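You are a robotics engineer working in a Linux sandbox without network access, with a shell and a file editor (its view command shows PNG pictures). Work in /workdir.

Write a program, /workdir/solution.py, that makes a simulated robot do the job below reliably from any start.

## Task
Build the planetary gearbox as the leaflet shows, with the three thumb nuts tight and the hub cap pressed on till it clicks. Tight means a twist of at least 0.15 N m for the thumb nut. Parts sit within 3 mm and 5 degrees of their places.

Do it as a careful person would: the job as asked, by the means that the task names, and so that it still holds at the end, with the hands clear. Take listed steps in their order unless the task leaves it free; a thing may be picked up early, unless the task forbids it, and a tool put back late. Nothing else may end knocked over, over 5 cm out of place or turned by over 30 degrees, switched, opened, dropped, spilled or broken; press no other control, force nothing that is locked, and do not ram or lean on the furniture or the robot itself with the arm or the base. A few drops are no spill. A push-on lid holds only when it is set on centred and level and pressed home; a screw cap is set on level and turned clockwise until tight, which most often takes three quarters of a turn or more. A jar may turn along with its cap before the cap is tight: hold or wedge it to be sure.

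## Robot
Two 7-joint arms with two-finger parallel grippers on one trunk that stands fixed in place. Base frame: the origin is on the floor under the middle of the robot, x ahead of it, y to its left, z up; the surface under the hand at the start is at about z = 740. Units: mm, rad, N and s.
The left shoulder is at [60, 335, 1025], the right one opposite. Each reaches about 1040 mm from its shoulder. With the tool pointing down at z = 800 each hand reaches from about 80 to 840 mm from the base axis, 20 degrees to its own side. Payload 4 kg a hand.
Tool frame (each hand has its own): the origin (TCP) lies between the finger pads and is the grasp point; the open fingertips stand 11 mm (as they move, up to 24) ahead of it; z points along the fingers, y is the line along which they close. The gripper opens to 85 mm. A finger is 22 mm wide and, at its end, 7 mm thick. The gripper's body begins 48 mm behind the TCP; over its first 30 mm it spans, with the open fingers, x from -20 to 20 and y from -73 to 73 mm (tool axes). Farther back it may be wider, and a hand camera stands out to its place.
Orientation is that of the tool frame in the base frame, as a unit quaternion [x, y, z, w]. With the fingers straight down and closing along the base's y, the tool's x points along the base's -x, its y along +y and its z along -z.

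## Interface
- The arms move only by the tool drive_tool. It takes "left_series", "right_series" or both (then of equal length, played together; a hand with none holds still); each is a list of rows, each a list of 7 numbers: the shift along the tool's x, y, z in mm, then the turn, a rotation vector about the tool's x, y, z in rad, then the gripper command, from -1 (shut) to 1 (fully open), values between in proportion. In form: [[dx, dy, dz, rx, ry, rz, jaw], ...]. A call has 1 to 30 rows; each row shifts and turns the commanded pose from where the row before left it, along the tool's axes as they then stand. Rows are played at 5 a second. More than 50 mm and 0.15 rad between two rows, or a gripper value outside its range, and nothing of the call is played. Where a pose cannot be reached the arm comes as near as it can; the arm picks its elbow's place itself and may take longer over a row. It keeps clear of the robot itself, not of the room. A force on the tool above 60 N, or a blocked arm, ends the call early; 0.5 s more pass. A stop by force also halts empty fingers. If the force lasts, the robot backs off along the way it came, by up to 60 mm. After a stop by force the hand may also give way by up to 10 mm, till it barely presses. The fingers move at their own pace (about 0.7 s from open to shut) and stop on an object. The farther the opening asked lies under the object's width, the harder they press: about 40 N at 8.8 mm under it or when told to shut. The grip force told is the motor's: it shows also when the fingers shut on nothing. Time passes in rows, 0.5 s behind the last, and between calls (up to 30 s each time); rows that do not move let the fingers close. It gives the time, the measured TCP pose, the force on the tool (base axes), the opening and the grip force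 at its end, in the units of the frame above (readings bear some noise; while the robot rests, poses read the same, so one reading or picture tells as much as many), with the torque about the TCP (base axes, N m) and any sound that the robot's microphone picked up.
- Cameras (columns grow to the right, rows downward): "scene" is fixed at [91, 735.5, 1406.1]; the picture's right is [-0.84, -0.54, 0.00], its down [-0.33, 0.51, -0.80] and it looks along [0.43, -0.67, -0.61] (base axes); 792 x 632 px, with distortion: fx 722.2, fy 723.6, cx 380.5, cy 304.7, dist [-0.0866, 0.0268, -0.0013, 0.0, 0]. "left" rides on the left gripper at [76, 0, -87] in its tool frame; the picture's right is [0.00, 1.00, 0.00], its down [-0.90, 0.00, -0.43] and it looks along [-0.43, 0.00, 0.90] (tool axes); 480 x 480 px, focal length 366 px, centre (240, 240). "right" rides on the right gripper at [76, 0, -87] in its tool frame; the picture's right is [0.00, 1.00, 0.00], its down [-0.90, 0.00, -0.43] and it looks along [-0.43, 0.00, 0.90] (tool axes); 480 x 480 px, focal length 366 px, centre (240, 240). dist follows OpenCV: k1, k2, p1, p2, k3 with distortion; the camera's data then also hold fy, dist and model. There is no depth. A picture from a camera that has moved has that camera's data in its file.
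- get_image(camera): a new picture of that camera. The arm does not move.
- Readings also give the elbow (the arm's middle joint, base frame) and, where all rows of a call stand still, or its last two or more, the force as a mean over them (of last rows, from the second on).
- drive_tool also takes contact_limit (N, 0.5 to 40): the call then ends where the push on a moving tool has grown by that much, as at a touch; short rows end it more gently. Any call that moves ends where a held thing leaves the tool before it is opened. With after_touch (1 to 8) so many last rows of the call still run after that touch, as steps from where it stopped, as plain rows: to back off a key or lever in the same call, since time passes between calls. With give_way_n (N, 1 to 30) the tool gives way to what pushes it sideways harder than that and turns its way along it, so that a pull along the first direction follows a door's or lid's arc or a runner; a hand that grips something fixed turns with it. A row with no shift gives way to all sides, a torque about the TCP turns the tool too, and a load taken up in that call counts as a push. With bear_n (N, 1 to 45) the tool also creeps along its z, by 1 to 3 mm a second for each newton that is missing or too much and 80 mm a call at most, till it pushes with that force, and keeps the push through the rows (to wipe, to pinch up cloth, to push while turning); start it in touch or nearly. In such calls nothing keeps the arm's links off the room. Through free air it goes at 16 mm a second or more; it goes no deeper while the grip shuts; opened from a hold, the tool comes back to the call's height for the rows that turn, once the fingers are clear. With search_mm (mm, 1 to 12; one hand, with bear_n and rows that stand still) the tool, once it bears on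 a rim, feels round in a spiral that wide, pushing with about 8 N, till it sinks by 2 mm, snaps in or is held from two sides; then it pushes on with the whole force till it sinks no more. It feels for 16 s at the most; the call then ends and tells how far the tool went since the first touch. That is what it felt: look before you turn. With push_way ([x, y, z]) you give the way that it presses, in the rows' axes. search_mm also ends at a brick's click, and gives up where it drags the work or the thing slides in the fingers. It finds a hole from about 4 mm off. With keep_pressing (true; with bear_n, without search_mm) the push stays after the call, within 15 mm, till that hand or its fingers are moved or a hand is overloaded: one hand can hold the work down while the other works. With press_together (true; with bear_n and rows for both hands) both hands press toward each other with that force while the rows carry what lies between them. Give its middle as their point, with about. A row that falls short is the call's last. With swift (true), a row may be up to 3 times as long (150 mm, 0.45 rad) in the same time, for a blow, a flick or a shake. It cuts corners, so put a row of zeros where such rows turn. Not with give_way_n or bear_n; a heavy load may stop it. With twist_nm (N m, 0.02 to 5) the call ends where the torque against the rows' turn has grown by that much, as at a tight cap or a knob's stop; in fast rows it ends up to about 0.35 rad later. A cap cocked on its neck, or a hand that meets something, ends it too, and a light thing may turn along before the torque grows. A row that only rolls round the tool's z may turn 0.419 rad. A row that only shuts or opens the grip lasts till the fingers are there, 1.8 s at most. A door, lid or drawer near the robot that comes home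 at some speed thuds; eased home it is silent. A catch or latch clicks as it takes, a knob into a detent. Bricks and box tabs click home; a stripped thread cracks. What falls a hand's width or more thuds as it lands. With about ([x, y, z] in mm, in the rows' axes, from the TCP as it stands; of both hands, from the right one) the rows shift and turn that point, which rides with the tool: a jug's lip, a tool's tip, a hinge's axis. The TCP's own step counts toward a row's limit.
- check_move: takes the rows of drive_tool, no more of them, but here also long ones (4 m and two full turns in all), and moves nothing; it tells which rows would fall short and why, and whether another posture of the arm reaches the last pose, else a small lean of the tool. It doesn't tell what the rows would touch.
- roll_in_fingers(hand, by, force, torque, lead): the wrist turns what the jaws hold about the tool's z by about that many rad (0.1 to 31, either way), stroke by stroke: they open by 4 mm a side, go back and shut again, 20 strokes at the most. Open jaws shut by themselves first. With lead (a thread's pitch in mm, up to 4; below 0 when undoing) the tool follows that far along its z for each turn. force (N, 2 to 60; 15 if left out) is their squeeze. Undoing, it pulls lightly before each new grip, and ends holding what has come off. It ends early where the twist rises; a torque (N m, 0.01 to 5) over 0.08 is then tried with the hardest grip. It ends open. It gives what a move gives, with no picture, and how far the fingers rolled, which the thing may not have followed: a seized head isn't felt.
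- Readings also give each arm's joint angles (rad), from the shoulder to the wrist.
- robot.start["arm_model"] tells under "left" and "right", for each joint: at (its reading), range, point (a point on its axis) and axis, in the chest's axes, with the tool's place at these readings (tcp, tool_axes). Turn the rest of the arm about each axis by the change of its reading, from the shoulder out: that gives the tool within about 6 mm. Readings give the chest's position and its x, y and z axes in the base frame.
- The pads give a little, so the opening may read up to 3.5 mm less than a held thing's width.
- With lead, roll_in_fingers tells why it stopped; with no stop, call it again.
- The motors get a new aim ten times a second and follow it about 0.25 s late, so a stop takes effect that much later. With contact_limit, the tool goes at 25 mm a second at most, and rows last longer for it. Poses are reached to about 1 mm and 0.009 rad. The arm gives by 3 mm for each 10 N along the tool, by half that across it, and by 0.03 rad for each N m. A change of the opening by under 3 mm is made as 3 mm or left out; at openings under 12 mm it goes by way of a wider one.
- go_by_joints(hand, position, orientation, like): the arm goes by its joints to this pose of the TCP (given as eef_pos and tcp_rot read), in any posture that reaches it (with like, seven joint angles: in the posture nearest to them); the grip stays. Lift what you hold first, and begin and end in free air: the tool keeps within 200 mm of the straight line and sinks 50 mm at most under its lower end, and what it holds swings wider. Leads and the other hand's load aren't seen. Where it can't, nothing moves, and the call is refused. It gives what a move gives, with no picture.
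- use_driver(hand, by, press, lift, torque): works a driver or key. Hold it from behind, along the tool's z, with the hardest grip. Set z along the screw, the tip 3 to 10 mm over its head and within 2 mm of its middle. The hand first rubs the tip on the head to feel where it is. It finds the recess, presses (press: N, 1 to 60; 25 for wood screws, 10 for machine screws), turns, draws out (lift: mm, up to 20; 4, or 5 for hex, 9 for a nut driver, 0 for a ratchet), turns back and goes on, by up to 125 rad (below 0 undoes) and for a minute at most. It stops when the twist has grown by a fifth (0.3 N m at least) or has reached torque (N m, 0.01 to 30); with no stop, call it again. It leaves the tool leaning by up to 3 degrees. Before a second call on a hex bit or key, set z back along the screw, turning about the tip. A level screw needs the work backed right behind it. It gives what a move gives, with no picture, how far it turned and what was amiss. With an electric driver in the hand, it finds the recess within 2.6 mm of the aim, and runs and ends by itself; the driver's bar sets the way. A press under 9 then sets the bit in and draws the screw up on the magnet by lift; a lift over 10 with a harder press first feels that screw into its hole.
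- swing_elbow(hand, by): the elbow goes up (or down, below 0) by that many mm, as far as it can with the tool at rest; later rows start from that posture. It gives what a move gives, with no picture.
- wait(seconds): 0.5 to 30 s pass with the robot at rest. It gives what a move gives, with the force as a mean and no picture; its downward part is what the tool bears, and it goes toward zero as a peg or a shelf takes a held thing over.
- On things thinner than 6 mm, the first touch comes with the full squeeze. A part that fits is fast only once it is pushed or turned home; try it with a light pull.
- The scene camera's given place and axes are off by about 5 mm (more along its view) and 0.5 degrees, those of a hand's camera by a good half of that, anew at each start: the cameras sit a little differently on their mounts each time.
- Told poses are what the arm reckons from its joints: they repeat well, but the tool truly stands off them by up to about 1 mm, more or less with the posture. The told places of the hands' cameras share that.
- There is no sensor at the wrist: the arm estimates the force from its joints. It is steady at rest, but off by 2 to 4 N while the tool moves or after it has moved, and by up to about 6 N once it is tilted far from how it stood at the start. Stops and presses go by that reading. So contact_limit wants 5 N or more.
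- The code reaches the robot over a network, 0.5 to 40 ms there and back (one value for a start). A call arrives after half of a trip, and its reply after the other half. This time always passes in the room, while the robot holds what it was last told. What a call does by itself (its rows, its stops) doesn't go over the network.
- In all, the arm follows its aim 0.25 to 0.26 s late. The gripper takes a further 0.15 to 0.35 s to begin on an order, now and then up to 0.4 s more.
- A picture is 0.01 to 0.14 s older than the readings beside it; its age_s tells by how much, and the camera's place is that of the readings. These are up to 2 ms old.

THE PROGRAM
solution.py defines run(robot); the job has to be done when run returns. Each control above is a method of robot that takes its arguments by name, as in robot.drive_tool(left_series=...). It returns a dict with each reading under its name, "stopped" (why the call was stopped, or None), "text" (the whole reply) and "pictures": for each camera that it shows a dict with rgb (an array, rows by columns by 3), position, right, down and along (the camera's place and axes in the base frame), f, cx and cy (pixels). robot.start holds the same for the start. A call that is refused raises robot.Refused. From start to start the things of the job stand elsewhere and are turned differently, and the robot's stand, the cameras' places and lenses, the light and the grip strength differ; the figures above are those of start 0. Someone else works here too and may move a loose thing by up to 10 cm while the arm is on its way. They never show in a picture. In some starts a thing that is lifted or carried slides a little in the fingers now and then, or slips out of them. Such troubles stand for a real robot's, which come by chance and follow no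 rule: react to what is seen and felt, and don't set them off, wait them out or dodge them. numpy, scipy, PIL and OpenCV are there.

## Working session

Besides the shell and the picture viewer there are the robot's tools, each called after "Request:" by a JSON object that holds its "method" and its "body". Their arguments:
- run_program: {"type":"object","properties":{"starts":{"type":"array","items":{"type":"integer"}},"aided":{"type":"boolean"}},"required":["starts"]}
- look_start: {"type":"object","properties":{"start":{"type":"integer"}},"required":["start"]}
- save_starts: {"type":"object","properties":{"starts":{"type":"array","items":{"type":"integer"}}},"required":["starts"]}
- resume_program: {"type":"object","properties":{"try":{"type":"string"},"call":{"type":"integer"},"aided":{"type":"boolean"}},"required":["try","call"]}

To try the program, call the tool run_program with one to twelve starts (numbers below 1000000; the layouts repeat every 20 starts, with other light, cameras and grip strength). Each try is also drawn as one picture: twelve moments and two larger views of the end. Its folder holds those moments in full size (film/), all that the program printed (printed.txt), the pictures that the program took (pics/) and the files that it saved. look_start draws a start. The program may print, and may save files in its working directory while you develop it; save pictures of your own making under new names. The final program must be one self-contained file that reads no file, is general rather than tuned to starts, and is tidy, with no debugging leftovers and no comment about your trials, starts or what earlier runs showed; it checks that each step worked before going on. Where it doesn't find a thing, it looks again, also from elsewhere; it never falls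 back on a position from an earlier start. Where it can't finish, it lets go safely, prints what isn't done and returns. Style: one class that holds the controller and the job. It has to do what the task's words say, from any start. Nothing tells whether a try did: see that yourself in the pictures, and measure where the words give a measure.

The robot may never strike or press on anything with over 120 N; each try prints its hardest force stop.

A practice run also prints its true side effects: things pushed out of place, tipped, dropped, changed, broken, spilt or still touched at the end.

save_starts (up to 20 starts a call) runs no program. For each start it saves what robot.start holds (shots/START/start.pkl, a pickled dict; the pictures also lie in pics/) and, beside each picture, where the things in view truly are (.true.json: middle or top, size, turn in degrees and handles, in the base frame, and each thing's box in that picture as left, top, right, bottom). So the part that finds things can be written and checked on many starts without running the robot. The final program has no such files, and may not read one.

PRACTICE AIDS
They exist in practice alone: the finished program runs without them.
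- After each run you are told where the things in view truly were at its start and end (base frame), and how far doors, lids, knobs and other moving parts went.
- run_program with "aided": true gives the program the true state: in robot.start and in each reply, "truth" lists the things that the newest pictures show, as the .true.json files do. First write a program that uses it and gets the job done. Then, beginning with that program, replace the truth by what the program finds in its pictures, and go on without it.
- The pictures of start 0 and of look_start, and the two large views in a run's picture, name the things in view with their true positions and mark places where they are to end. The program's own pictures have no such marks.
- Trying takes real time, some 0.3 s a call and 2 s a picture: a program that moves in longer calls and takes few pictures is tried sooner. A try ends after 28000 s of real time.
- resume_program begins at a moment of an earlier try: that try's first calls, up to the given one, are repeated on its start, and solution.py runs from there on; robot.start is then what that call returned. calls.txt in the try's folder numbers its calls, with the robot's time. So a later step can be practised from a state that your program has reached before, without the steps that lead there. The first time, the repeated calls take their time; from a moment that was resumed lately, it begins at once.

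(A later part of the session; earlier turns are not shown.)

```bash
cd /workdir; cat dev/c_fit.py dev/d_move.py
```

```text
    # ------------------------------------------------------------------ fitting shapes to pictures

    @staticmethod
    def best(fits):
        return max(fits, key=lambda fit: fit.support)

    def make_view(self, hand, picture, tool, width):
        """A picture with the hand's state, its colour slopes and its hues."""
        rgb = cv2.GaussianBlur(picture["rgb"].astype(np.float32), (0, 0), 0.7)
        mixed = rgb @ np.float32([[1 / 3, 0.8, 0.4], [1 / 3, -0.8, 0.4], [1 / 3, 0, -0.8]])
        level = cv2.GaussianBlur(mixed[..., 0], (0, 0), 3)[..., None] + 40
        slopes = [cv2.Scharr(mixed, cv2.CV_32F, *way) / (32 * level) for way in ((1, 0), (0, 1))]
        logs = np.log(rgb + 6)
        return SimpleNamespace(
            hand=hand, tool=tool, width=width, focal=picture["f"], slopes=slopes, light=mixed[..., 0],
            centre=np.array([picture["cx"], picture["cy"]]) - 0.5, hue=logs[..., :2] - logs[..., 1:])

    def camera(self, view):
        return view.tool @ self.mount[view.hand]

    def project(self, view, points):
        camera = self.camera(view)
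        local = (points - camera[:3, 3]) @ camera[:3, :3]
        return view.centre + view.focal * local[..., :2] / np.maximum(local[..., 2:], 1.0)

    def ray(self, view, pixel):
        """The camera's place and the unit direction through a pixel."""
        camera = self.camera(view)
        way = camera[:3, :3] @ np.r_[(pixel - view.centre) / view.focal, 1]
        return camera[:3, 3], way / np.linalg.norm(way)

    def on_level(self, view, pixel, z):
        eye, way = self.ray(view, pixel)
        return eye + way * (z - eye[2]) / way[2]

    @staticmethod
    def tip(width):
        """How far the fingertips stand ahead of the TCP at this opening."""
        return float(np.interp(width, *FINGER_REACH))

    def finger_boxes(self, width):
        """Low and high corners of boxes round the finger on the tool's +y side."""
        tip, half = self.tip(width), width / 2
        return [((-11, half, tip - 38), (11, half + 7, tip)),
                ((-9, half + 7, tip - 38), (9, half + 13, tip - 7)),
                ((-19, max(half - 6, 0), -80), (19, max(half + 30, 45), tip - 36))]

    def behind_fingers(self, view, points, margin):
        to_tool = np.linalg.inv(view.tool)
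        eye = self.mount[view.hand][:3, 3]
        way = self.carry(to_tool, points) - eye + 1e-9
        hidden = np.zeros(len(points), bool)
        for low, high in self.finger_boxes(view.width):
            for side in ((1, 1, 1), (1, -1, 1)):
                a = ((np.array(low) - margin) * side - eye) / way
                b = ((np.array(high) + margin) * side - eye) / way
                hidden |= np.minimum(a, b).max(1) < np.minimum(np.maximum(a, b).min(1), 1)
        return hidden

    @staticmethod
    def behind_solids(model, points, eye):
        """Which points a shape hides from the eye, all in the shape's frame."""
        way = eye - points
        way = way / np.linalg.norm(way, axis=1, keepdims=True) + 1e-9
        hidden = np.zeros(len(points), bool)
        flat = (way[:, :2] ** 2).sum(1)
        for solid, outer, inner in model.tables:
            offset = points[:, :2] - (solid.x, solid.y)
            nearest = -(offset * way[:, :2]).sum(1) / flat
            half = np.sqrt(np.maximum(nearest ** 2 - ((offset ** 2).sum(1) - outer.max() ** 2) / flat, 0))
            levels = (np.array([[solid.foot + 0.1], [solid.top - 0.1]]) - points[:, 2]) / way[:, 2]
            first = np.maximum(np.maximum(levels.min(0), nearest - half), 0.4)
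            last = np.minimum(levels.max(0), nearest + half)
            k = np.flatnonzero((last > first) & ~hidden)
            at = first[k, None] + (last - first)[k, None] * np.linspace(0, 1, 7)
            x, y = offset[k, :1] + way[k, :1] * at, offset[k, 1:] + way[k, 1:2] * at
            radius, degree = np.hypot(x, y), (np.degrees(np.arctan2(y, x)) + 180.5).astype(int)
            hidden[k] = ((radius < outer[degree] - 0.12) & (radius > inner[degree] + 0.12)).any(1)
        return hidden

    def visible_edges(self, model, pose, view, others):
        """Edge points and directions, in the shape's frame, that this view should show."""
        eye = self.camera(view)[:3, 3]
        own_eye = self.carry(np.linalg.inv(pose), eye)
        points, ways = [model.points], [model.ways]
        for solid, outer, _ in model.tables:
            to_eye = own_eye[:2] - (solid.x, solid.y)
            radius = np.percentile(outer, 85)
            if "s" in solid.edges and np.linalg.norm(to_eye) > 1.5 * radius:
                z = np.arange(solid.foot + 0.5, solid.top, model.shape.gap)
                for side in (-1, 1):
                    angle = np.arctan2(to_eye[1], to_eye[0]) + side * np.arccos(radius / np.linalg.norm(to_eye))
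                    foot = (solid.x + radius * np.cos(angle), solid.y + radius * np.sin(angle), 0)
                    points.append(foot + np.outer(z, UP))
                    ways.append(np.tile(UP, (len(z), 1)))
        points, ways = np.vstack(points), np.vstack(ways)
        world = self.carry(pose, points)
        pixels = self.project(view, world)
        seen = ((pixels > 4) & (pixels < 2 * view.centre - 4)).all(1)
        seen &= ~self.behind_solids(model, points, own_eye) & ~self.behind_fingers(view, world, 0.5)
        for name, at in others:
            back = np.linalg.inv(at)
            seen &= ~self.behind_solids(self.models[name], self.carry(back, world), self.carry(back, eye))
        return points[seen], ways[seen]

    def match_edges(self, view, points, ways, reach):
        """For each edge point the way across the edge in the picture, how many pixels that way
        the picture's edge lies, and how well that is supported (0 to 1)."""
        pixels = self.project(view, points)
        along = self.project(view, points + 0.1 * ways) - pixels
        along /= np.linalg.norm(along, axis=1, keepdims=True) + 1e-9
        across = along[:, ::-1] * (1, -1)
        step = 0.5 if reach < 3 else 1.0
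        offsets = np.arange(-round(2 * reach / step) - 1, round(2 * reach / step) + 2) * step
        grid = (pixels[:, None] + across[:, None] * offsets[:, None]).astype(np.float32)
        dx, dy = (cv2.remap(slope, grid, None, cv2.INTER_CUBIC) for slope in view.slopes)
        nx, ny = across[:, None, :1].astype(np.float32), across[:, None, 1:].astype(np.float32)
        slope = np.sqrt(((dx * nx + dy * ny) ** 2).sum(2))
        askew = np.sqrt(((dy * nx - dx * ny) ** 2).sum(2))[:, 1:-1]
        before, peak, after = slope[:, :-2], slope[:, 1:-1], slope[:, 2:]
        found = offsets[1:-1] + step * 0.5 * (after - before) / np.maximum(2 * peak - before - after, 1e-6)
        strength = np.maximum(peak - askew, 0) * ((peak >= before) & (peak > after))
        support = strength / (strength + FAINT_EDGE) * np.exp(-0.5 * (found / reach) ** 2)
        best = np.arange(len(pixels)), support.argmax(1)
        return pixels, across, np.where(support[best] > 0, found[best], 0), support[best]

    def fit(self, name, pose, views, slack, reaches=(5, 3, 2, 1.5, 1, 1), others=(), frame=None):
        """Moves a shape till its edges lie on those of the pictures.

        slack is how far the given pose may be off: three shifts and three turns, in the axes of
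        frame. Returns the pose, the mean support of its edges and the number of edge points.
        """
        model, start = self.models[name], pose
        axes = np.eye(3) if frame is None else frame[:3, :3]
        stiffness = np.diag(1 / np.square(slack))
        support = np.zeros(0)
        for turn, reach in enumerate(tuple(reaches) + (1,)):
            if turn % 2 == 0:
                edges = [(view, *self.visible_edges(model, pose, view, others)) for view in views]
            middle = self.carry(pose, model.middle)
            rows, misses, supports = [], [], []
            for view, points, ways in edges:
                if len(points):
                    world, camera = self.carry(pose, points), self.camera(view)
                    pixels, across, miss, weight = self.match_edges(view, world, ways @ pose[:3, :3].T, reach)
                    lean = ((pixels - view.centre) * across).sum(1) / view.focal
                    depth = (world - camera[:3, 3]) @ camera[:3, 2]
                    pull = np.c_[across, -lean] @ camera[:3, :3].T * (view.focal / depth)[:, None]
                    rows.append(np.c_[pull @ axes, np.cross(world - middle, pull) @ axes])
                    misses.append(miss)
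                    supports.append(weight)
            if not rows:
                return Fit(start, 0.0, 0)
            rows, misses, support = np.vstack(rows), np.concatenate(misses), np.concatenate(supports)
            if turn == len(reaches):
                break
            gone = np.r_[(middle - self.carry(start, model.middle)) @ axes, self.rotvec(pose @ np.linalg.inv(start)) @ axes]
            weighted = rows.T * support / (reach + 1) ** 2
            change = np.linalg.solve(weighted @ rows + stiffness, weighted @ misses - stiffness @ gone)
            pose = self.pose(middle + axes @ change[:3], axes @ change[3:]) @ self.pose(-middle) @ pose
        return Fit(pose, float(support.mean()), len(support))


    # ------------------------------------------------------------------ moving

    def tool(self, hand):
        return self.pose(self.reading[hand + "_eef_pos"], Rotation.from_quat(self.reading[hand + "_tcp_rot"]).as_matrix())

    def width(self, hand):
        return self.reading[hand + "_width"]

    def upright(self, hand, position, turn=0.0):
        """The tool pointing down, turned by so much from the wrist's usual place."""
        return self.pose(position) @ self.spin(SIDE[hand] * np.pi / 2 + turn) @ DOWN

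    def wrist_turn(self, hand, tools):
        """The tool's rotation vector from the wrist's usual place."""
        return self.rotvec(tools @ self.upright(hand, (0, 0, 0)).T)

    @staticmethod
    def shoulder(hand):
        return np.array(SHOULDER) * (1, SIDE[hand], 1)

    @staticmethod
    def wrist(tools):
        return tools[..., :3, 3] - WRIST_BEHIND_TCP * tools[..., :3, 2]

    def strain(self, hand, tools):
        """How hard each pose is for the arm: near 0 when easy, 10 at the end of its reach or close to a wall."""
        x, y, z = np.moveaxis(self.wrist(tools) - self.shoulder(hand), -1, 0)
        far, heading = np.sqrt(x ** 2 + y ** 2 + z ** 2), np.arctan2(y, x)
        cosine = (far ** 2 + FOREARM ** 2 - UPPER_ARM ** 2) / (2 * far * FOREARM)
        slope = np.arcsin(z / far) - np.arccos(np.clip(cosine, -1, 1))
        forearm = np.stack([np.cos(slope) * np.cos(heading), np.cos(slope) * np.sin(heading), np.sin(slope)], -1)
        bend = np.arccos((forearm * tools[..., :3, 2]).sum(-1))
        turn, across = self.wrist_turn(hand, tools)[..., 2], -SIDE[hand] * tools[..., 1, 3]
        to_wall = np.abs(self.table_ends[hand == "left"]) - np.maximum(SIDE[hand] * self.wrist(tools)[..., 1], -across)
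        limits = [(far - 695) / 35, (280 - far) / 36, (bend - 1.7) / 0.28, (0.6 - bend) / 0.4, (240 - to_wall) / 150,
                  (-0.9 - SIDE[hand] * (turn - heading)) / 0.5, (np.abs(turn) - 2.0) / 0.9, (across - 80) / 160, 0 * far]
        return 10 * np.max(limits, axis=0) ** 3 + 0.15 * np.abs(turn) + across.clip(-100) / 200 + 0.5

    def path(self, hand, start, goal, step, turn_step=0.145):
        """Poses on the straight way to the goal, turning through the wrist's usual place."""
        turns = self.wrist_turn(hand, np.array([start, goal]))
        shift = goal[:3, 3] - start[:3, 3]
        count = max(1, int(np.ceil(max(np.linalg.norm(shift) / step, np.linalg.norm(turns[1] - turns[0]) / turn_step))))
        usual = self.upright(hand, (0, 0, 0))
        return [self.pose(start[:3, 3] + shift * s, turns[0] + (turns[1] - turns[0]) * s) @ usual
                for s in np.arange(1, count + 1) / count]

    def rows(self, hand, poses):
        jaw = float(np.clip(self.opening[hand] / 42.5 - 1, -1, 1))
        steps = [np.linalg.inv(a) @ b for a, b in zip([self.aim[hand]] + poses, poses)]
        return {hand + "_series": [np.r_[s[:3, 3], self.rotvec(s), jaw].round(6).tolist() for s in steps]}

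    def within_reach(self, hand, *goals):
        """Whether the arm can go through these poses."""
        self.park(OTHER[hand])
        poses = [self.aim[hand]]
        for goal in goals:
            poses += self.path(hand, poses[-1], goal, 400, 1.0)
        return "fall short" not in self.robot.check_move(**self.rows(hand, poses[1:]))["text"]

    def drive(self, hand, poses, **options):
        """Plays one row for each pose. Returns why the call stopped early, or None."""
        self.reading = self.robot.drive_tool(**self.rows(hand, poses), **options)
        self.aim[hand] = poses[-1]
        self.clicked |= "snap" in str(self.reading.get("heard"))
        return self.reading["stopped"]

    def move(self, hand, *goals, step=45.0, opening=None, rest=0, **options):
        """Drives through the goals in straight lines. Returns why it stopped early, or None."""
        if opening is not None:
            self.opening[hand] = opening
        poses = [self.aim[hand]]
        for goal in goals:
            poses += self.path(hand, poses[-1], goal, step)
        poses = poses[1:] + [poses[-1]] * rest
        for first in range(0, len(poses), 30):
            stopped = self.drive(hand, poses[first:first + 30], **options)
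            there, aim = self.tool(hand), self.aim[hand]
            if stopped and "is now the measured one" in stopped:
                self.aim[hand] = there
            elif options and (stopped or "bear_n" in options):
                self.aim[hand] = self.pose(there[:3, 2] * ((there - aim)[:3, 3] @ there[:3, 2])) @ aim
            elif stopped or self.apart(there, aim) > 7:
                self.aim[hand], stopped = there, stopped or "the pose was not reached"
            self.check_hold(hand)
            if stopped:
                return stopped
        return None

    def steer(self, hand, goal, within=0.35, **options):
        """Drives to the goal in free air and takes out what the readings say is left."""
        return self.move(hand, goal, rest=1, **options) or self.settle(hand, within)

    def settle(self, hand, within):
        """Corrects the commanded pose till the tool stands on it, to within so many mm sideways."""
        goal = self.aim[hand]
        for _ in range(3):
            off = np.linalg.inv(goal) @ self.tool(hand)
            if np.linalg.norm(off[:2, 3]) < within and abs(off[2, 3]) < 1.2:
                break
            self.aim[hand] = goal @ self.pose(0.7 * off[:3, 3], 0.7 * self.rotvec(off))
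            stopped = self.move(hand, goal, rest=1)
            if stopped:
                return stopped
        return None

    def lifted(self, tool, height):
        return self.pose((0, 0, height)) @ tool

    def backed(self, tool, distance):
        return tool @ self.pose((0, 0, -distance))

    def rise(self, hand, tool):
        """How far this pose has to rise for the hand and its load to clear the things on the table."""
        points = self.hand_points(0, 0)
        if self.held and self.held.hand == hand:
            points = np.vstack([points, self.carry(self.held.pose, np.vstack(self.models[self.held.name].hulls))])
        tallest = max([TABLE + 52] + [TABLE + pose[2, 3] + self.models[name].height for name, pose in self.built])
        return tallest + 12 - self.carry(tool, points)[:, 2].min()

    def travel(self, hand, goal, **options):
        """Goes to the goal by way of a safe height. Returns why it could not, or None."""
        ends = (self.aim[hand], goal)
        height = max(tool[2, 3] + self.rise(hand, tool) for tool in [ends[0]] + self.path(hand, *ends, np.inf, 0.3))
        ways = [self.lifted(end, height - end[2, 3]) for end in ends if height > end[2, 3] + 1]
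        return self.move(hand, *ways, goal, **options)

    def raise_elbow(self, hand):
        """Swings the elbow back up if it has drifted to one side, where it could meet a wall."""
        side = np.cross(UP, self.wrist(self.tool(hand)) - self.shoulder(hand))
        if abs((self.reading[hand + "_elbow"] - self.shoulder(hand)) @ side) > 70 * np.linalg.norm(side):
            with suppress(self.robot.Refused):
                self.reading = self.robot.swing_elbow(hand=hand, by=250)

    def resting_pose(self, hand):
        return self.upright(hand, (400, SIDE[hand] * 390, 1000))

    def set_posture(self, hand):
        """Brings the arm to its resting place by its joints, with the elbow up."""
        spot = self.resting_pose(hand)
        self.move(hand, self.lifted(self.aim[hand], max(930 - self.aim[hand][2, 3], 0)))
        for _ in range(2):
            try:
                self.reading = self.robot.go_by_joints(
                    hand=hand, position=spot[:3, 3].tolist(), like=RESTING_JOINTS,
                    orientation=Rotation.from_matrix(spot[:3, :3]).as_quat().tolist())
                self.aim[hand] = self.tool(hand)
                return
            except self.robot.Refused:
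                self.move(hand, spot)

    def park(self, hand):
        spot = self.resting_pose(hand)
        if np.linalg.norm((self.aim[hand] - spot)[:3, 3]) > 10:
            self.raise_elbow(hand)
            if self.travel(hand, spot, opening=85):
                self.set_posture(hand)

    def reach(self, hand, goal, **options):
        """Travels to the goal, from a fresh posture if need be. Returns whether it got there."""
        self.park(OTHER[hand])
        self.working = hand
        self.raise_elbow(hand)
        options.update(step=30 if self.held else 45, rest=1)
        if self.travel(hand, goal, **options):
            self.set_posture(hand)
            if self.travel(hand, goal, **options):
                return False
        return not self.settle(hand, 1.8)

    def look(self, hand):
        """Takes a picture with the hand at rest in free air."""
        picture = self.robot.get_image(camera=hand)["pictures"][hand]
        axes = Rotation.from_matrix(np.array([picture["right"], picture["down"], picture["along"]]).T).as_matrix()
        tool = self.pose(self.reading[hand + "_eef_pos"], axes @ self.nominal_mount[:3, :3].T)
        return self.make_view(hand, picture, tool, self.width(hand))

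    def look_at(self, hand, place, offset, turn=0.0):
        """Takes a picture with the place at this offset from the TCP, in the tool's axes.

        The tool points down, or leans as far as the arm needs it to.
        """
        def leaning(angle):
            tool = self.pose(place, angle * axis / np.linalg.norm(axis)) @ self.upright(hand, (0, 0, 0), turn)
            tool = tool @ self.pose(-np.array(offset))
            points = self.carry(tool, self.hand_points(0, 85))
            return self.lifted(tool, np.clip((heights[self.cells(points)] + 15 - points[:, 2]).max(), 0, 80))

        axis, heights = np.cross(UP, place - self.shoulder(hand)), self.heights()
        angles = np.arange(-0.32, 0.33, 0.08)
        tools = np.array([leaning(angle) for angle in angles])
        self.reach(hand, tools[(self.strain(hand, tools) + 25 * np.abs(angles)).argmin()], opening=85)
        return self.look(hand)

    def nearer_hand(self, place):
        """The hand that best points down on this place; the one at work, if it does about as well."""
        return min(SIDE, key=lambda hand: self.strain(hand, self.upright(hand, place)) + 2 * (hand != self.working))
```

```bash
cd /workdir; cat dev/e_survey.py dev/f_room.py
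```

```text
    # ------------------------------------------------------------------ finding things

    def mask(self, view, colour):
        """The pixels of one of the parts' colours, judged against the colour of the wood."""
        red, yellow = np.moveaxis(view.hue - self.wood[view.hand], 2, 0)
        found = {"orange": (red > 0.36) & (red > 0.65 * yellow),
                 "yellow": yellow - np.maximum(red, 0) > 0.36,
                 "teal": (red < -0.45) & (yellow > red + 0.3),
                 "blue": (yellow < -0.42) & (yellow <= red + 0.3)}
        coloured = np.any(list(found.values()), axis=0)
        found["grey"] = (red + yellow < -0.2) & ~coloured
        found["wood"] = ~(coloured | found["grey"])
        return found[colour].astype(np.uint8)

    def finger_mask(self, view, margin=2.0):
        mask = np.zeros(view.light.shape, np.uint8)
        for low, high in self.finger_boxes(view.width):
            corners = self.corners(np.array(low) - margin, np.array(high) + margin)
            for side in ((1, 1, 1), (1, -1, 1)):
                pixels = self.project(view, self.carry(view.tool, corners * side))
                cv2.fillConvexPoly(mask, cv2.convexHull(pixels.round().astype(np.int32)), 1)
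        return mask

    def off_table(self, view):
        """The pixels that show the floor, a wall or the leaflet."""
        camera = self.camera(view)
        pixels = np.dstack(np.meshgrid(*map(np.arange, view.light.shape[::-1])))
        ways = (pixels - view.centre) / view.focal @ camera[:3, :2].T + camera[:3, 2]
        cells = self.cells(camera[:3, 3] + ways * (camera[2, 3] - TABLE) / np.maximum(-ways[..., 2:], 0.01))
        return (~self.top_of_table | (self.ground > BOARD_TOP + 1))[cells].astype(np.uint8)

    def blobs(self, view, colour):
        """Patches of a colour: their place, area in mm², outline and looks."""
        hidden = self.finger_mask(view) | self.off_table(view)
        mask = self.mask(view, colour) & (1 - (hidden | self.gearbox_mask(view, colour)))
        mask = cv2.morphologyEx(mask, cv2.MORPH_CLOSE, np.ones((3, 3), np.uint8))
        mask = cv2.morphologyEx(mask, cv2.MORPH_OPEN, np.ones((3, 3), np.uint8))
        wood, level = self.mask(view, "wood"), BOARD_TOP + (25 if colour == "blue" else 7)
        cv2.rectangle(hidden, (0, 0), hidden.shape[::-1], 1, 3)
        found = []
        for outline in cv2.findContours(mask, cv2.RETR_EXTERNAL, cv2.CHAIN_APPROX_SIMPLE)[0]:
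            filled = cv2.drawContours(np.zeros_like(mask), [outline], -1, 1, -1)
            moments = cv2.moments(filled, True)
            if moments["m00"] < 12:
                continue
            pixel = np.array([moments["m10"], moments["m01"]]) / moments["m00"]
            place, camera = self.on_level(view, pixel, level), self.camera(view)
            around = cv2.dilate(filled, np.ones((11, 11), np.uint8)) > filled
            light = view.light[filled > 0] / np.median(view.light[around])
            found.append(SimpleNamespace(
                colour=colour, place=place, pixel=pixel, filled=filled,
                area=moments["m00"] * ((place - camera[:3, 3]) @ camera[:3, 2] / view.focal) ** 2,
                whole=not hidden[around].any(), on_wood=wood[around].mean(),
                bright=np.percentile(light, 80), dark=(light < 0.55).mean()))
        return found

    def gearbox_mask(self, view, colour="grey"):
        """The pixels where the plate and the parts on it may show this colour."""
        mask = np.zeros(view.light.shape, np.uint8)
        for name, pose in self.gearbox():
            if colour in ("grey", SHAPES[name].colour):
                mask |= self.outline_of(name, pose, view, mask.shape)
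        return cv2.dilate(mask, np.ones((7, 7), np.uint8))

    def gearbox(self):
        """The plate and the parts on it, with their poses."""
        return [] if self.plate is None else [(name, self.plate @ pose) for name, pose in [("plate", np.eye(4))] + self.built]

    def wood_map(self, views):
        """Maps of the table: the share of the views of each cell that show wood there, and whether any shows it."""
        places = self.cell_places(TABLE + 7)
        shown, seen = np.zeros((2, *MAP_SIZE), np.float32)
        for view in views:
            grid = self.project(view, places).astype(np.float32)
            clear = 1 - self.finger_mask(view, 5)
            seen += cv2.remap(clear, grid, None, cv2.INTER_NEAREST)
            shown += cv2.remap(self.mask(view, "wood") & clear & (view.light > 50), grid, None, cv2.INTER_NEAREST)
        return shown / np.maximum(seen, 1), np.minimum(seen, 1)

    def from_above(self, hand, x, ys):
        """Pictures of this hand's half of the table, from which it also learns the colour of the wood."""
        views = [self.look_at(hand, (x, SIDE[hand] * y, 1065), (0, 0, 0)) for y in ys]
        self.wood[hand] = np.median(np.vstack([v.hue[(v.light > 50) & (v.hue.sum(2) > 0.15)] for v in views]), axis=0)
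        return views

    def overview(self, hand, ahead=0.0):
        y = SIDE[hand] * self.plate[1, 3]
        return self.from_above(hand, np.clip(self.plate[0, 3] - 70 + ahead, 330, 590), (y - 60, y + 100, y + 260, y + 400))

    def survey(self, views):
        """Notes anew what lies on the half of the table that these views show."""
        self.sightings = [s for s in self.sightings if s.hand != views[0].hand] + self.note_sightings(views)
        self.chart_clutter(views, views[2].tool[:3, 3], np.array([330, 380]))

    def note_sightings(self, views):
        """Lists the patches that may be parts, each from the view that shows it best."""
        found = []
        for view in views:
            for colour in TALLEST:
                for blob in self.blobs(view, colour):
                    if blob.on_wood > 0.4 or self.from_plate(blob.place) < 15:
                        slant = np.linalg.norm(blob.place[:2] - self.camera(view)[:2, 3])
                        found.append((slant + 1000 * (not blob.whole), len(found), blob))
        kept = []
        for _, _, blob in sorted(found):
            if all(other.colour != blob.colour or np.linalg.norm(other.place - blob.place) > 5 + 0.55 * other.area ** 0.5
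                   for other in kept):
                blob.filled, blob.hand, blob.not_a = None, views[0].hand, set()
                kept.append(blob)
        return kept

    def find_plate(self):
        """Looks for the plate from above, as a square with wood all round it, and notes its rough pose."""
        radius = np.hypot(*np.mgrid[-62:63, -62:63]) * MAP_CELL
        inside, outside = radius < 76, (radius > 110) & (radius < 124)
        for x, y in ((500, 0), (420, 120), (590, 120)):
            views = self.from_above("right", x, (y,)) + self.from_above("left", x, (y,))
            wood, seen = self.wood_map(views)
            score = cv2.filter2D(seen - wood, -1, inside / inside.sum()) + cv2.filter2D(wood, -1, 1.5 * outside / outside.sum())
            middle = np.array(np.unravel_index(score.argmax(), MAP_SIZE)) * MAP_CELL + MAP_CORNER
            view = min(views, key=lambda v: np.linalg.norm(self.project(v, np.r_[middle, TABLE]) - v.centre + (0, 70)))
            fit = max((self.fit("plate", self.pose((*middle, TABLE), (0, 0, angle)), [view], (9, 9, 3, 0.005, 0.005, 0.15),
                                (9, 6, 4, 3, 2, 1.5, 1, 1)) for angle in np.radians(np.arange(0, 90, 10))), key=lambda f: f.support)
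            fit = self.plate_in(self.look_at(self.nearer_hand(fit.pose[:3, 3] + 150 * UP), fit.pose[:3, 3], (-10, 0, 170)), fit.pose)
            if fit.support > SEEN + 0.05:
                self.plate = self.pose((*fit.pose[:2, 3], TABLE), (0, 0, self.yaw(fit.pose)))
                return
        raise Unfinished("the plate was not found")

    def find_board(self, side, views):
        """A parts board, first by the pattern of its pegs and then by its edges."""
        spots = np.array([b.place[:2] for b in self.sightings if b.area < 3000])
        pegs = np.array(FIXTURES[side], float)
        guesses = []
        for angle in np.radians(np.arange(0, 360, 2.5)):
            turned = pegs @ self.spin(angle)[:2, :2].T
            middles = (spots[:, None] - turned).reshape(-1, 2)
            gaps = np.linalg.norm((middles[:, None] + turned)[:, :, None] - spots, axis=3).min(2)
            votes = np.exp(-0.5 * (gaps / 6) ** 2).sum(1)
            guesses.append((-votes.max(), angle, *middles[votes.argmax()]))
        fits = [self.fit("board", self.pose((x, y, TABLE), (0, 0, angle)), views, (6, 6, 0.1, 1e-4, 1e-4, 0.04),
                         (5, 4, 3, 2, 2, 1.5)) for _, angle, x, y in sorted(guesses)[:6]]
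        return max(fits, key=lambda f: f.support)

    def plate_in(self, view, guess):
        """The plate's pose in one close view, trying each way that its pins may point."""
        guess = self.fit("plate", guess, [view], (7, 7, 6, 0.008, 0.008, 0.05), (12, 9, 6, 4, 3, 2)).pose
        fits = [self.fit("plate", pose, [view], (3, 3, 3, 0.01, 0.01, 0.02), (2, 1.5, 1, 1, 1),
                         [(name, pose @ at) for name, at in self.built])
                for pose in (guess @ self.spin(k * np.pi / 2) for k in range(4))]
        return max(fits, key=lambda f: f.support)

    def solve_mount(self, hand, views, fits):
        """Works out how the camera sits on its hand, and where the plate is, from its views."""
        marks = np.array([(*p, 8) for p in SCREWS] + [(*p, 30) for p in PINS])
        seen = [self.project(view, self.carry(fit.pose, marks)) for view, fit in zip(views, fits)]
        first = self.pose((*fits[0].pose[:2, 3], TABLE), (0, 0, self.yaw(fits[0].pose)))

        def unpack(x):
            self.mount[hand] = self.nominal_mount @ self.pose(x[:3], x[3:6] / 100)
            return first @ self.pose(x[6:9], x[9:] / 100)

        def misses(x):
            points = self.carry(unpack(x), marks)
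            pixels = np.concatenate([(self.project(view, points) - target).ravel() for view, target in zip(views, seen)])
            return np.r_[pixels / 0.5, x / (3, 3, 3, 0.5, 0.5, 0.5, 50, 50, 0.2, 0.15, 0.15, 50)]

        return unpack(least_squares(misses, np.zeros(12)).x)

    def calibrate(self, hand):
        middle, side = self.plate[:3, 3], SIDE[hand]
        views, fits = [], []
        for turn, offset in ((-1.2, (-30, 0, 180)), (-1.2, (5, 0, 95)), (0, (5, 0, 95)), (1.4, (5, 0, 95))):
            view = self.look_at(hand, middle, offset, side * turn)
            fit = self.plate_in(view, fits[-1].pose if fits else self.plate)
            if fit.support > 0.4:
                views.append(view)
                fits.append(fit)
        if len(views) < 3:
            raise Unfinished("the plate could not be measured")
        self.plate = self.solve_mount(hand, views, fits)
        return views

    def outline_of(self, name, pose, view, shape, corner=(0, 0)):
        """The pixels that a part covers, in a window of that shape with that corner."""
        mask = np.zeros(shape, np.uint8)
        for hull in self.models[name].hulls:
            pixels = self.project(view, self.carry(pose, hull)) - corner
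            cv2.fillConvexPoly(mask, cv2.convexHull((pixels * 8).astype(np.int32)), 1, cv2.LINE_8, 3)
        return mask

    def meet(self, views, pixels):
        """The point nearest to the rays through one pixel of each view."""
        rays = [self.ray(view, pixel) for view, pixel in zip(views, pixels)]
        across = [np.eye(3) - np.outer(way, way) for _, way in rays]
        return np.linalg.solve(sum(across), sum(a @ eye for a, (eye, _) in zip(across, rays)))

    def attitudes(self, name):
        """Rotations that cover the ways in which a part may lie, the level ones first."""
        tilts = [0] if name in TWO_FACED else [0, 180]
        if name not in ("ring", "spider"):
            tilts += range(18, 91 if name in TWO_FACED else 163, 18)
        return [self.pose(turn=np.radians(tilt) * np.array([np.cos(a), np.sin(a), 0]))
                for tilt in tilts
                for a in np.linspace(0, 2 * np.pi, max(1, round(18 * np.sin(np.radians(tilt)))), endpoint=False)]

    @staticmethod
    def turns(name):
        """Turns about a part's axis, of which one is near enough to any for a fit."""
        fold = SHAPES[name].fold
        return np.linspace(0, 2 * np.pi / max(fold, 1), {0: 1, 3: 12, 6: 6}.get(fold, 3), endpoint=False)

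    def other_face(self, name, pose):
        """The pose of a two-faced part with its other face taken for its foot."""
        return pose @ self.pose((0, 0, self.models[name].height), (0, np.pi, 0))

    def recognise(self, name, views, blobs):
        """The pose of a part from its patch in two or more views, however it lies."""
        model = self.models[name]
        middle = self.meet(views, [blob.pixel for blob in blobs])
        windows = []
        for view, blob in zip(views, blobs):
            x, y, w, h = cv2.boundingRect(blob.filled)
            windows.append((view, np.pad(blob.filled[y:y + h, x:x + w], 25), np.array([x - 25, y - 25])))

        def overlap(pose):
            masks = [(self.outline_of(name, pose, view, patch.shape, corner), patch) for view, patch, corner in windows]
            return sum((a & b).sum() for a, b in masks) / sum((a | b).sum() for a, b in masks)

        def centred(attitude):
            pose = self.pose(middle) @ attitude @ self.pose(-model.middle)
            moments = [(cv2.moments(self.outline_of(name, pose, view, patch.shape, corner), True), corner)
                       for view, patch, corner in windows]
            pixels = [np.array([m["m10"], m["m01"]]) / max(m["m00"], 1) + corner for m, corner in moments]
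            return self.pose(middle - self.meet(views, pixels)) @ pose

        def merit(fit):
            return (fit.support - 0.2) * fit.count ** 0.5 * (0.5 + overlap(fit.pose))

        def best_fit(poses, slack):
            fits = [self.fit(name, pose @ phase, views, slack, (4, 3, 2, 1.5)) for pose in poses for phase in phases]
            return max((self.fit(name, fit.pose, views, slack, (2, 1.5, 1, 1, 1, 1)) for fit in sorted(fits, key=merit)[-5:]), key=merit)

        phases = [self.spin(turn) for turn in self.turns(name)]
        poses = [centred(attitude) for attitude in self.attitudes(name)]
        level = [pose for pose in poses if abs(pose[2, 2]) > 0.999]
        level += [self.pose((*middle[:2], z)) for z in (TABLE, BOARD_TOP)]
        leaning = sorted((pose for pose in poses if abs(pose[2, 2]) < 0.999), key=overlap, reverse=True)
        best = best_fit(level, (4, 4, 4, 1e-3, 1e-3, 0.2))
        free = best_fit([best.pose] + leaning[:6 if model.shape.fold else 16], (4, 4, 4, 0.2, 0.2, 0.2))
        if abs(free.pose[2, 2]) < np.cos(LEVEL) and merit(free) > 1.05 * merit(best):
            best = free
        if name in TWO_FACED and best.pose[2, 2] < 0:
            best = best._replace(pose=self.other_face(name, best.pose))
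        return best, overlap(best.pose)

    def may_be(self, name, blob):
        """Whether a patch has the colour and the size of this part."""
        least, _, most = AREAS[name]
        return blob.colour == SHAPES[name].colour and least * blob.whole < blob.area < most

    def inspect(self, name, place, within=30.0):
        """Looks closely at a place from two sides. Returns the part if it is there."""
        hand = self.nearer_hand(place + 110 * UP)
        offsets = ((30, -35, 170), (-25, 35, 170)) if name == "ring" else ((55, -30, 95), (0, 35, 95))
        views, blobs = [], []
        for offset in offsets:
            views.append(self.look_at(hand, place, offset))
            found = [b for b in self.blobs(views[-1], SHAPES[name].colour) if self.may_be(name, b)]
            blobs.append(min(found, key=lambda b: self.beside(b.place, place), default=None))
            if blobs[-1] is None or self.beside(blobs[-1].place, place) > within:
                return None
        fit, overlap = self.recognise(name, views, blobs)
        if fit.support < 0.43 or overlap < 0.5:
            return None
        part = Part(name, fit.pose, fit.support)
        self.chart_clutter(views, place, 90, part)
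        return part

    def locate(self, name):
        """Finds a loose part of this kind, and looks over the table again where it is not as noted."""
        def doubt(blob):
            unlike = {"spacer": blob.bright < 0.9, "cap": blob.bright < 0.9, "bearing": blob.dark < 0.1}.get(name, 0)
            return abs(np.log(blob.area / AREAS[name][1])) + unlike + 0.7 * (not blob.whole) + 0.7 * (blob.hand != first)

        first = "left" if name in ("bearing", "sun", "planet", "spacer") else "right"
        rounds = [(None, 0, 1.2), (first, 0, 1.5), (OTHER[first], 0, 9)]
        for hand, ahead, most_doubt in rounds + [(hand, ahead, 9) for ahead in (-110, 90) for hand in (first, OTHER[first])]:
            if hand:
                self.survey(self.overview(hand, ahead))
            for blob in sorted((b for b in self.sightings if self.may_be(name, b) and doubt(b) < most_doubt), key=doubt):
                if name not in blob.not_a:
                    part = self.inspect(name, blob.place)
                    near = [b for b in self.sightings if b.colour == blob.colour and np.linalg.norm(b.place - blob.place) < 15]
                    for other in near:
                        other.not_a |= set(SHAPES) if part else {name}
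                    if part:
                        return part
        raise Unfinished(f"no {name} was found")

    # ------------------------------------------------------------------ keeping clear of things

    @staticmethod
    def cells(points):
        index = ((points[..., :2] - MAP_CORNER) / MAP_CELL + 0.5).astype(int)
        return index[..., 0].clip(0, MAP_SIZE[0] - 1), index[..., 1].clip(0, MAP_SIZE[1] - 1)

    @staticmethod
    def cell_places(z):
        places = np.dstack(np.meshgrid(*map(np.arange, MAP_SIZE), indexing="ij")) * MAP_CELL + MAP_CORNER
        return np.dstack([places, np.full(MAP_SIZE, z)])

    def from_plate(self, points):
        """How far outside the plate's square these points lie."""
        return np.abs(self.carry(np.linalg.inv(self.plate), points)[..., :2]).max(-1) - 78

    def chart_table(self, wood, seen):
        """Maps where the table's top is, and takes what lies beyond its ends for walls."""
        rows = wood.sum(1) > 0.35 * seen.sum(1)
        front = rows & (self.cell_places(TABLE)[:, 0, 0] < self.plate[0, 3] - 90)
        columns = wood[front].sum(0) > 0.35 * seen[front].sum(0)
        self.top_of_table = np.outer(rows, columns)
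        self.table_ends = np.flatnonzero(columns)[[0, -1]] * MAP_CELL + MAP_CORNER[1]
        self.ground[:, ~columns] = TABLE + 600

    def chart_ground(self, wood):
        """Maps the heights of the boards and of the leaflet that leans behind the plate."""
        places = self.cell_places(TABLE)
        off_boards = np.min([(np.abs(self.carry(np.linalg.inv(board), places)[..., :2]) - (145, 135)).max(2)
                             for board in self.boards], axis=0)
        behind = (wood < 0.7) & (places[..., 0] > self.plate[0, 3] + 60) & (self.from_plate(places) > 10) & (off_boards > 45)
        behind = cv2.morphologyEx((behind & (self.ground == TABLE)).astype(np.uint8), cv2.MORPH_OPEN, np.ones((3, 3), np.uint8))
        _, patches, sizes, _ = cv2.connectedComponentsWithStats(cv2.morphologyEx(behind, cv2.MORPH_CLOSE, np.ones((11, 11), np.uint8)))
        behind &= sizes[patches, cv2.CC_STAT_AREA] * MAP_CELL ** 2 > 3000
        behind = cv2.morphologyEx(np.maximum.accumulate(behind), cv2.MORPH_CLOSE, np.ones((1, 61), np.uint8))
        self.ground = np.maximum(self.ground, TABLE + 2 * MAP_CELL * cv2.distanceTransform(behind, cv2.DIST_L2, 3))
        self.ground[off_boards < 0] = BOARD_TOP

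    def heights(self):
        """The map of all that stands on the table."""
        heights = np.maximum(self.ground, self.clutter)
        for name, pose in self.gearbox():
            for solid in SHAPES[name].solids:
                rims = [np.c_[xy + (solid.x, solid.y), np.full(len(xy), solid.top)] for xy in map(self.polygon, (solid.outer, solid.inner))]
                cells = [np.transpose(self.cells(self.carry(pose, rim))[::-1]).astype(np.int32) for rim in rims]
                heights = np.maximum(heights, cv2.fillPoly(np.zeros_like(heights), cells, pose[2, 3] + solid.top))
        return heights

    def chart_clutter(self, views, middle, span, part=None):
        """Maps how high the loose things round a place may stand, as far as all views agree."""
        places = self.cell_places(TABLE)
        region = (np.abs(places[..., :2] - middle[:2]) < span).all(2)
        levels = np.arange(3, 61, 3.0)
        points = places[region] + levels[:, None, None] * UP
        seen, filled = np.zeros(points.shape[:2], int), np.ones(points.shape[:2], bool)
        for view in views:
            tallest = np.max([self.mask(view, colour) * height for colour, height in TALLEST.items()], axis=0)
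            known = self.finger_mask(view) | self.gearbox_mask(view) | self.off_table(view)
            if part:
                known |= cv2.dilate(self.outline_of(part.name, part.pose, view, known.shape), np.ones((7, 7), np.uint8))
            tallest = np.pad(np.where(known, -1.0, cv2.medianBlur(tallest, 3)), 1, constant_values=-1)
            column, row = np.moveaxis((self.project(view, points) + 1.5).astype(int).clip(0, len(tallest) - 1), 2, 0)
            found = tallest[row, column]
            seen += found >= 0
            filled &= (found < 0) | (found >= levels[:, None])
        heights = TABLE + ((filled & (seen > 1)) * (levels[:, None] + 2)).max(0)
        self.clutter[region] = np.where((seen > 1).any(0) | bool(part), heights, self.clutter[region])

    def hand_points(self, closed, opening):
        """Points in the tool's frame all over the hand, as its fingers go from one opening to the other."""
        def grid(low, high, gaps):
            lines = [np.linspace(a, b, int(np.ceil((b - a) / gap)) + 1) for a, b, gap in zip(low, high, gaps)]
            return np.array(np.meshgrid(*lines)).reshape(3, -1).T

        fingers = []
        for (low, near), (far, high), gaps in zip(self.finger_boxes(closed), self.finger_boxes(opening),
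                                                  ((4, 4, 13), (9, 7, 16), (10, 11, 15))):
            fingers.append(grid(low, (*high[:2], near[2]), gaps))
        fingers = np.vstack(fingers)
        body = [grid(*box, (15, 15, 40)) for box in HAND_BODY] + [grid(*WRIST, (50, 50, 100))]
        return np.vstack([fingers, fingers * (1, -1, 1)] + body)

    def crowding(self, tools, points):
        """How badly the hand meets things in each of these poses: 0 with room to spare, 10 where it dips 2.5 mm into one."""
        points = self.carry_all(tools.astype(np.float32), points.astype(np.float32))
        heights, cells = self.heights(), self.cells(points)
        cost = np.zeros(len(tools))
        for margin, weight, deepest in ((0, 4, 10), (1, 1.5, 3), (2, 0.5, 3), (4, 0.15, 3), (7, 0.05, 3)):
            near = cv2.dilate(heights, cv2.getStructuringElement(cv2.MORPH_ELLIPSE, (2 * margin + 1,) * 2))
            cost += weight * (near[cells] + 1 - points[..., 2]).max(1).clip(0, deepest)
        return cost

    def free_spots(self, radius):
        """Places on the bare table with room for this radius, and how much room they have."""
        bare = (self.heights() <= TABLE + 1) & self.top_of_table
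        room = cv2.distanceTransform(bare.astype(np.uint8), cv2.DIST_L2, 3)[::10, ::10] * MAP_CELL
        if room.max() <= radius:
            raise Setback("there is no free place on the table")
        return self.cell_places(TABLE)[::10, ::10][room > radius], room[room > radius]
```

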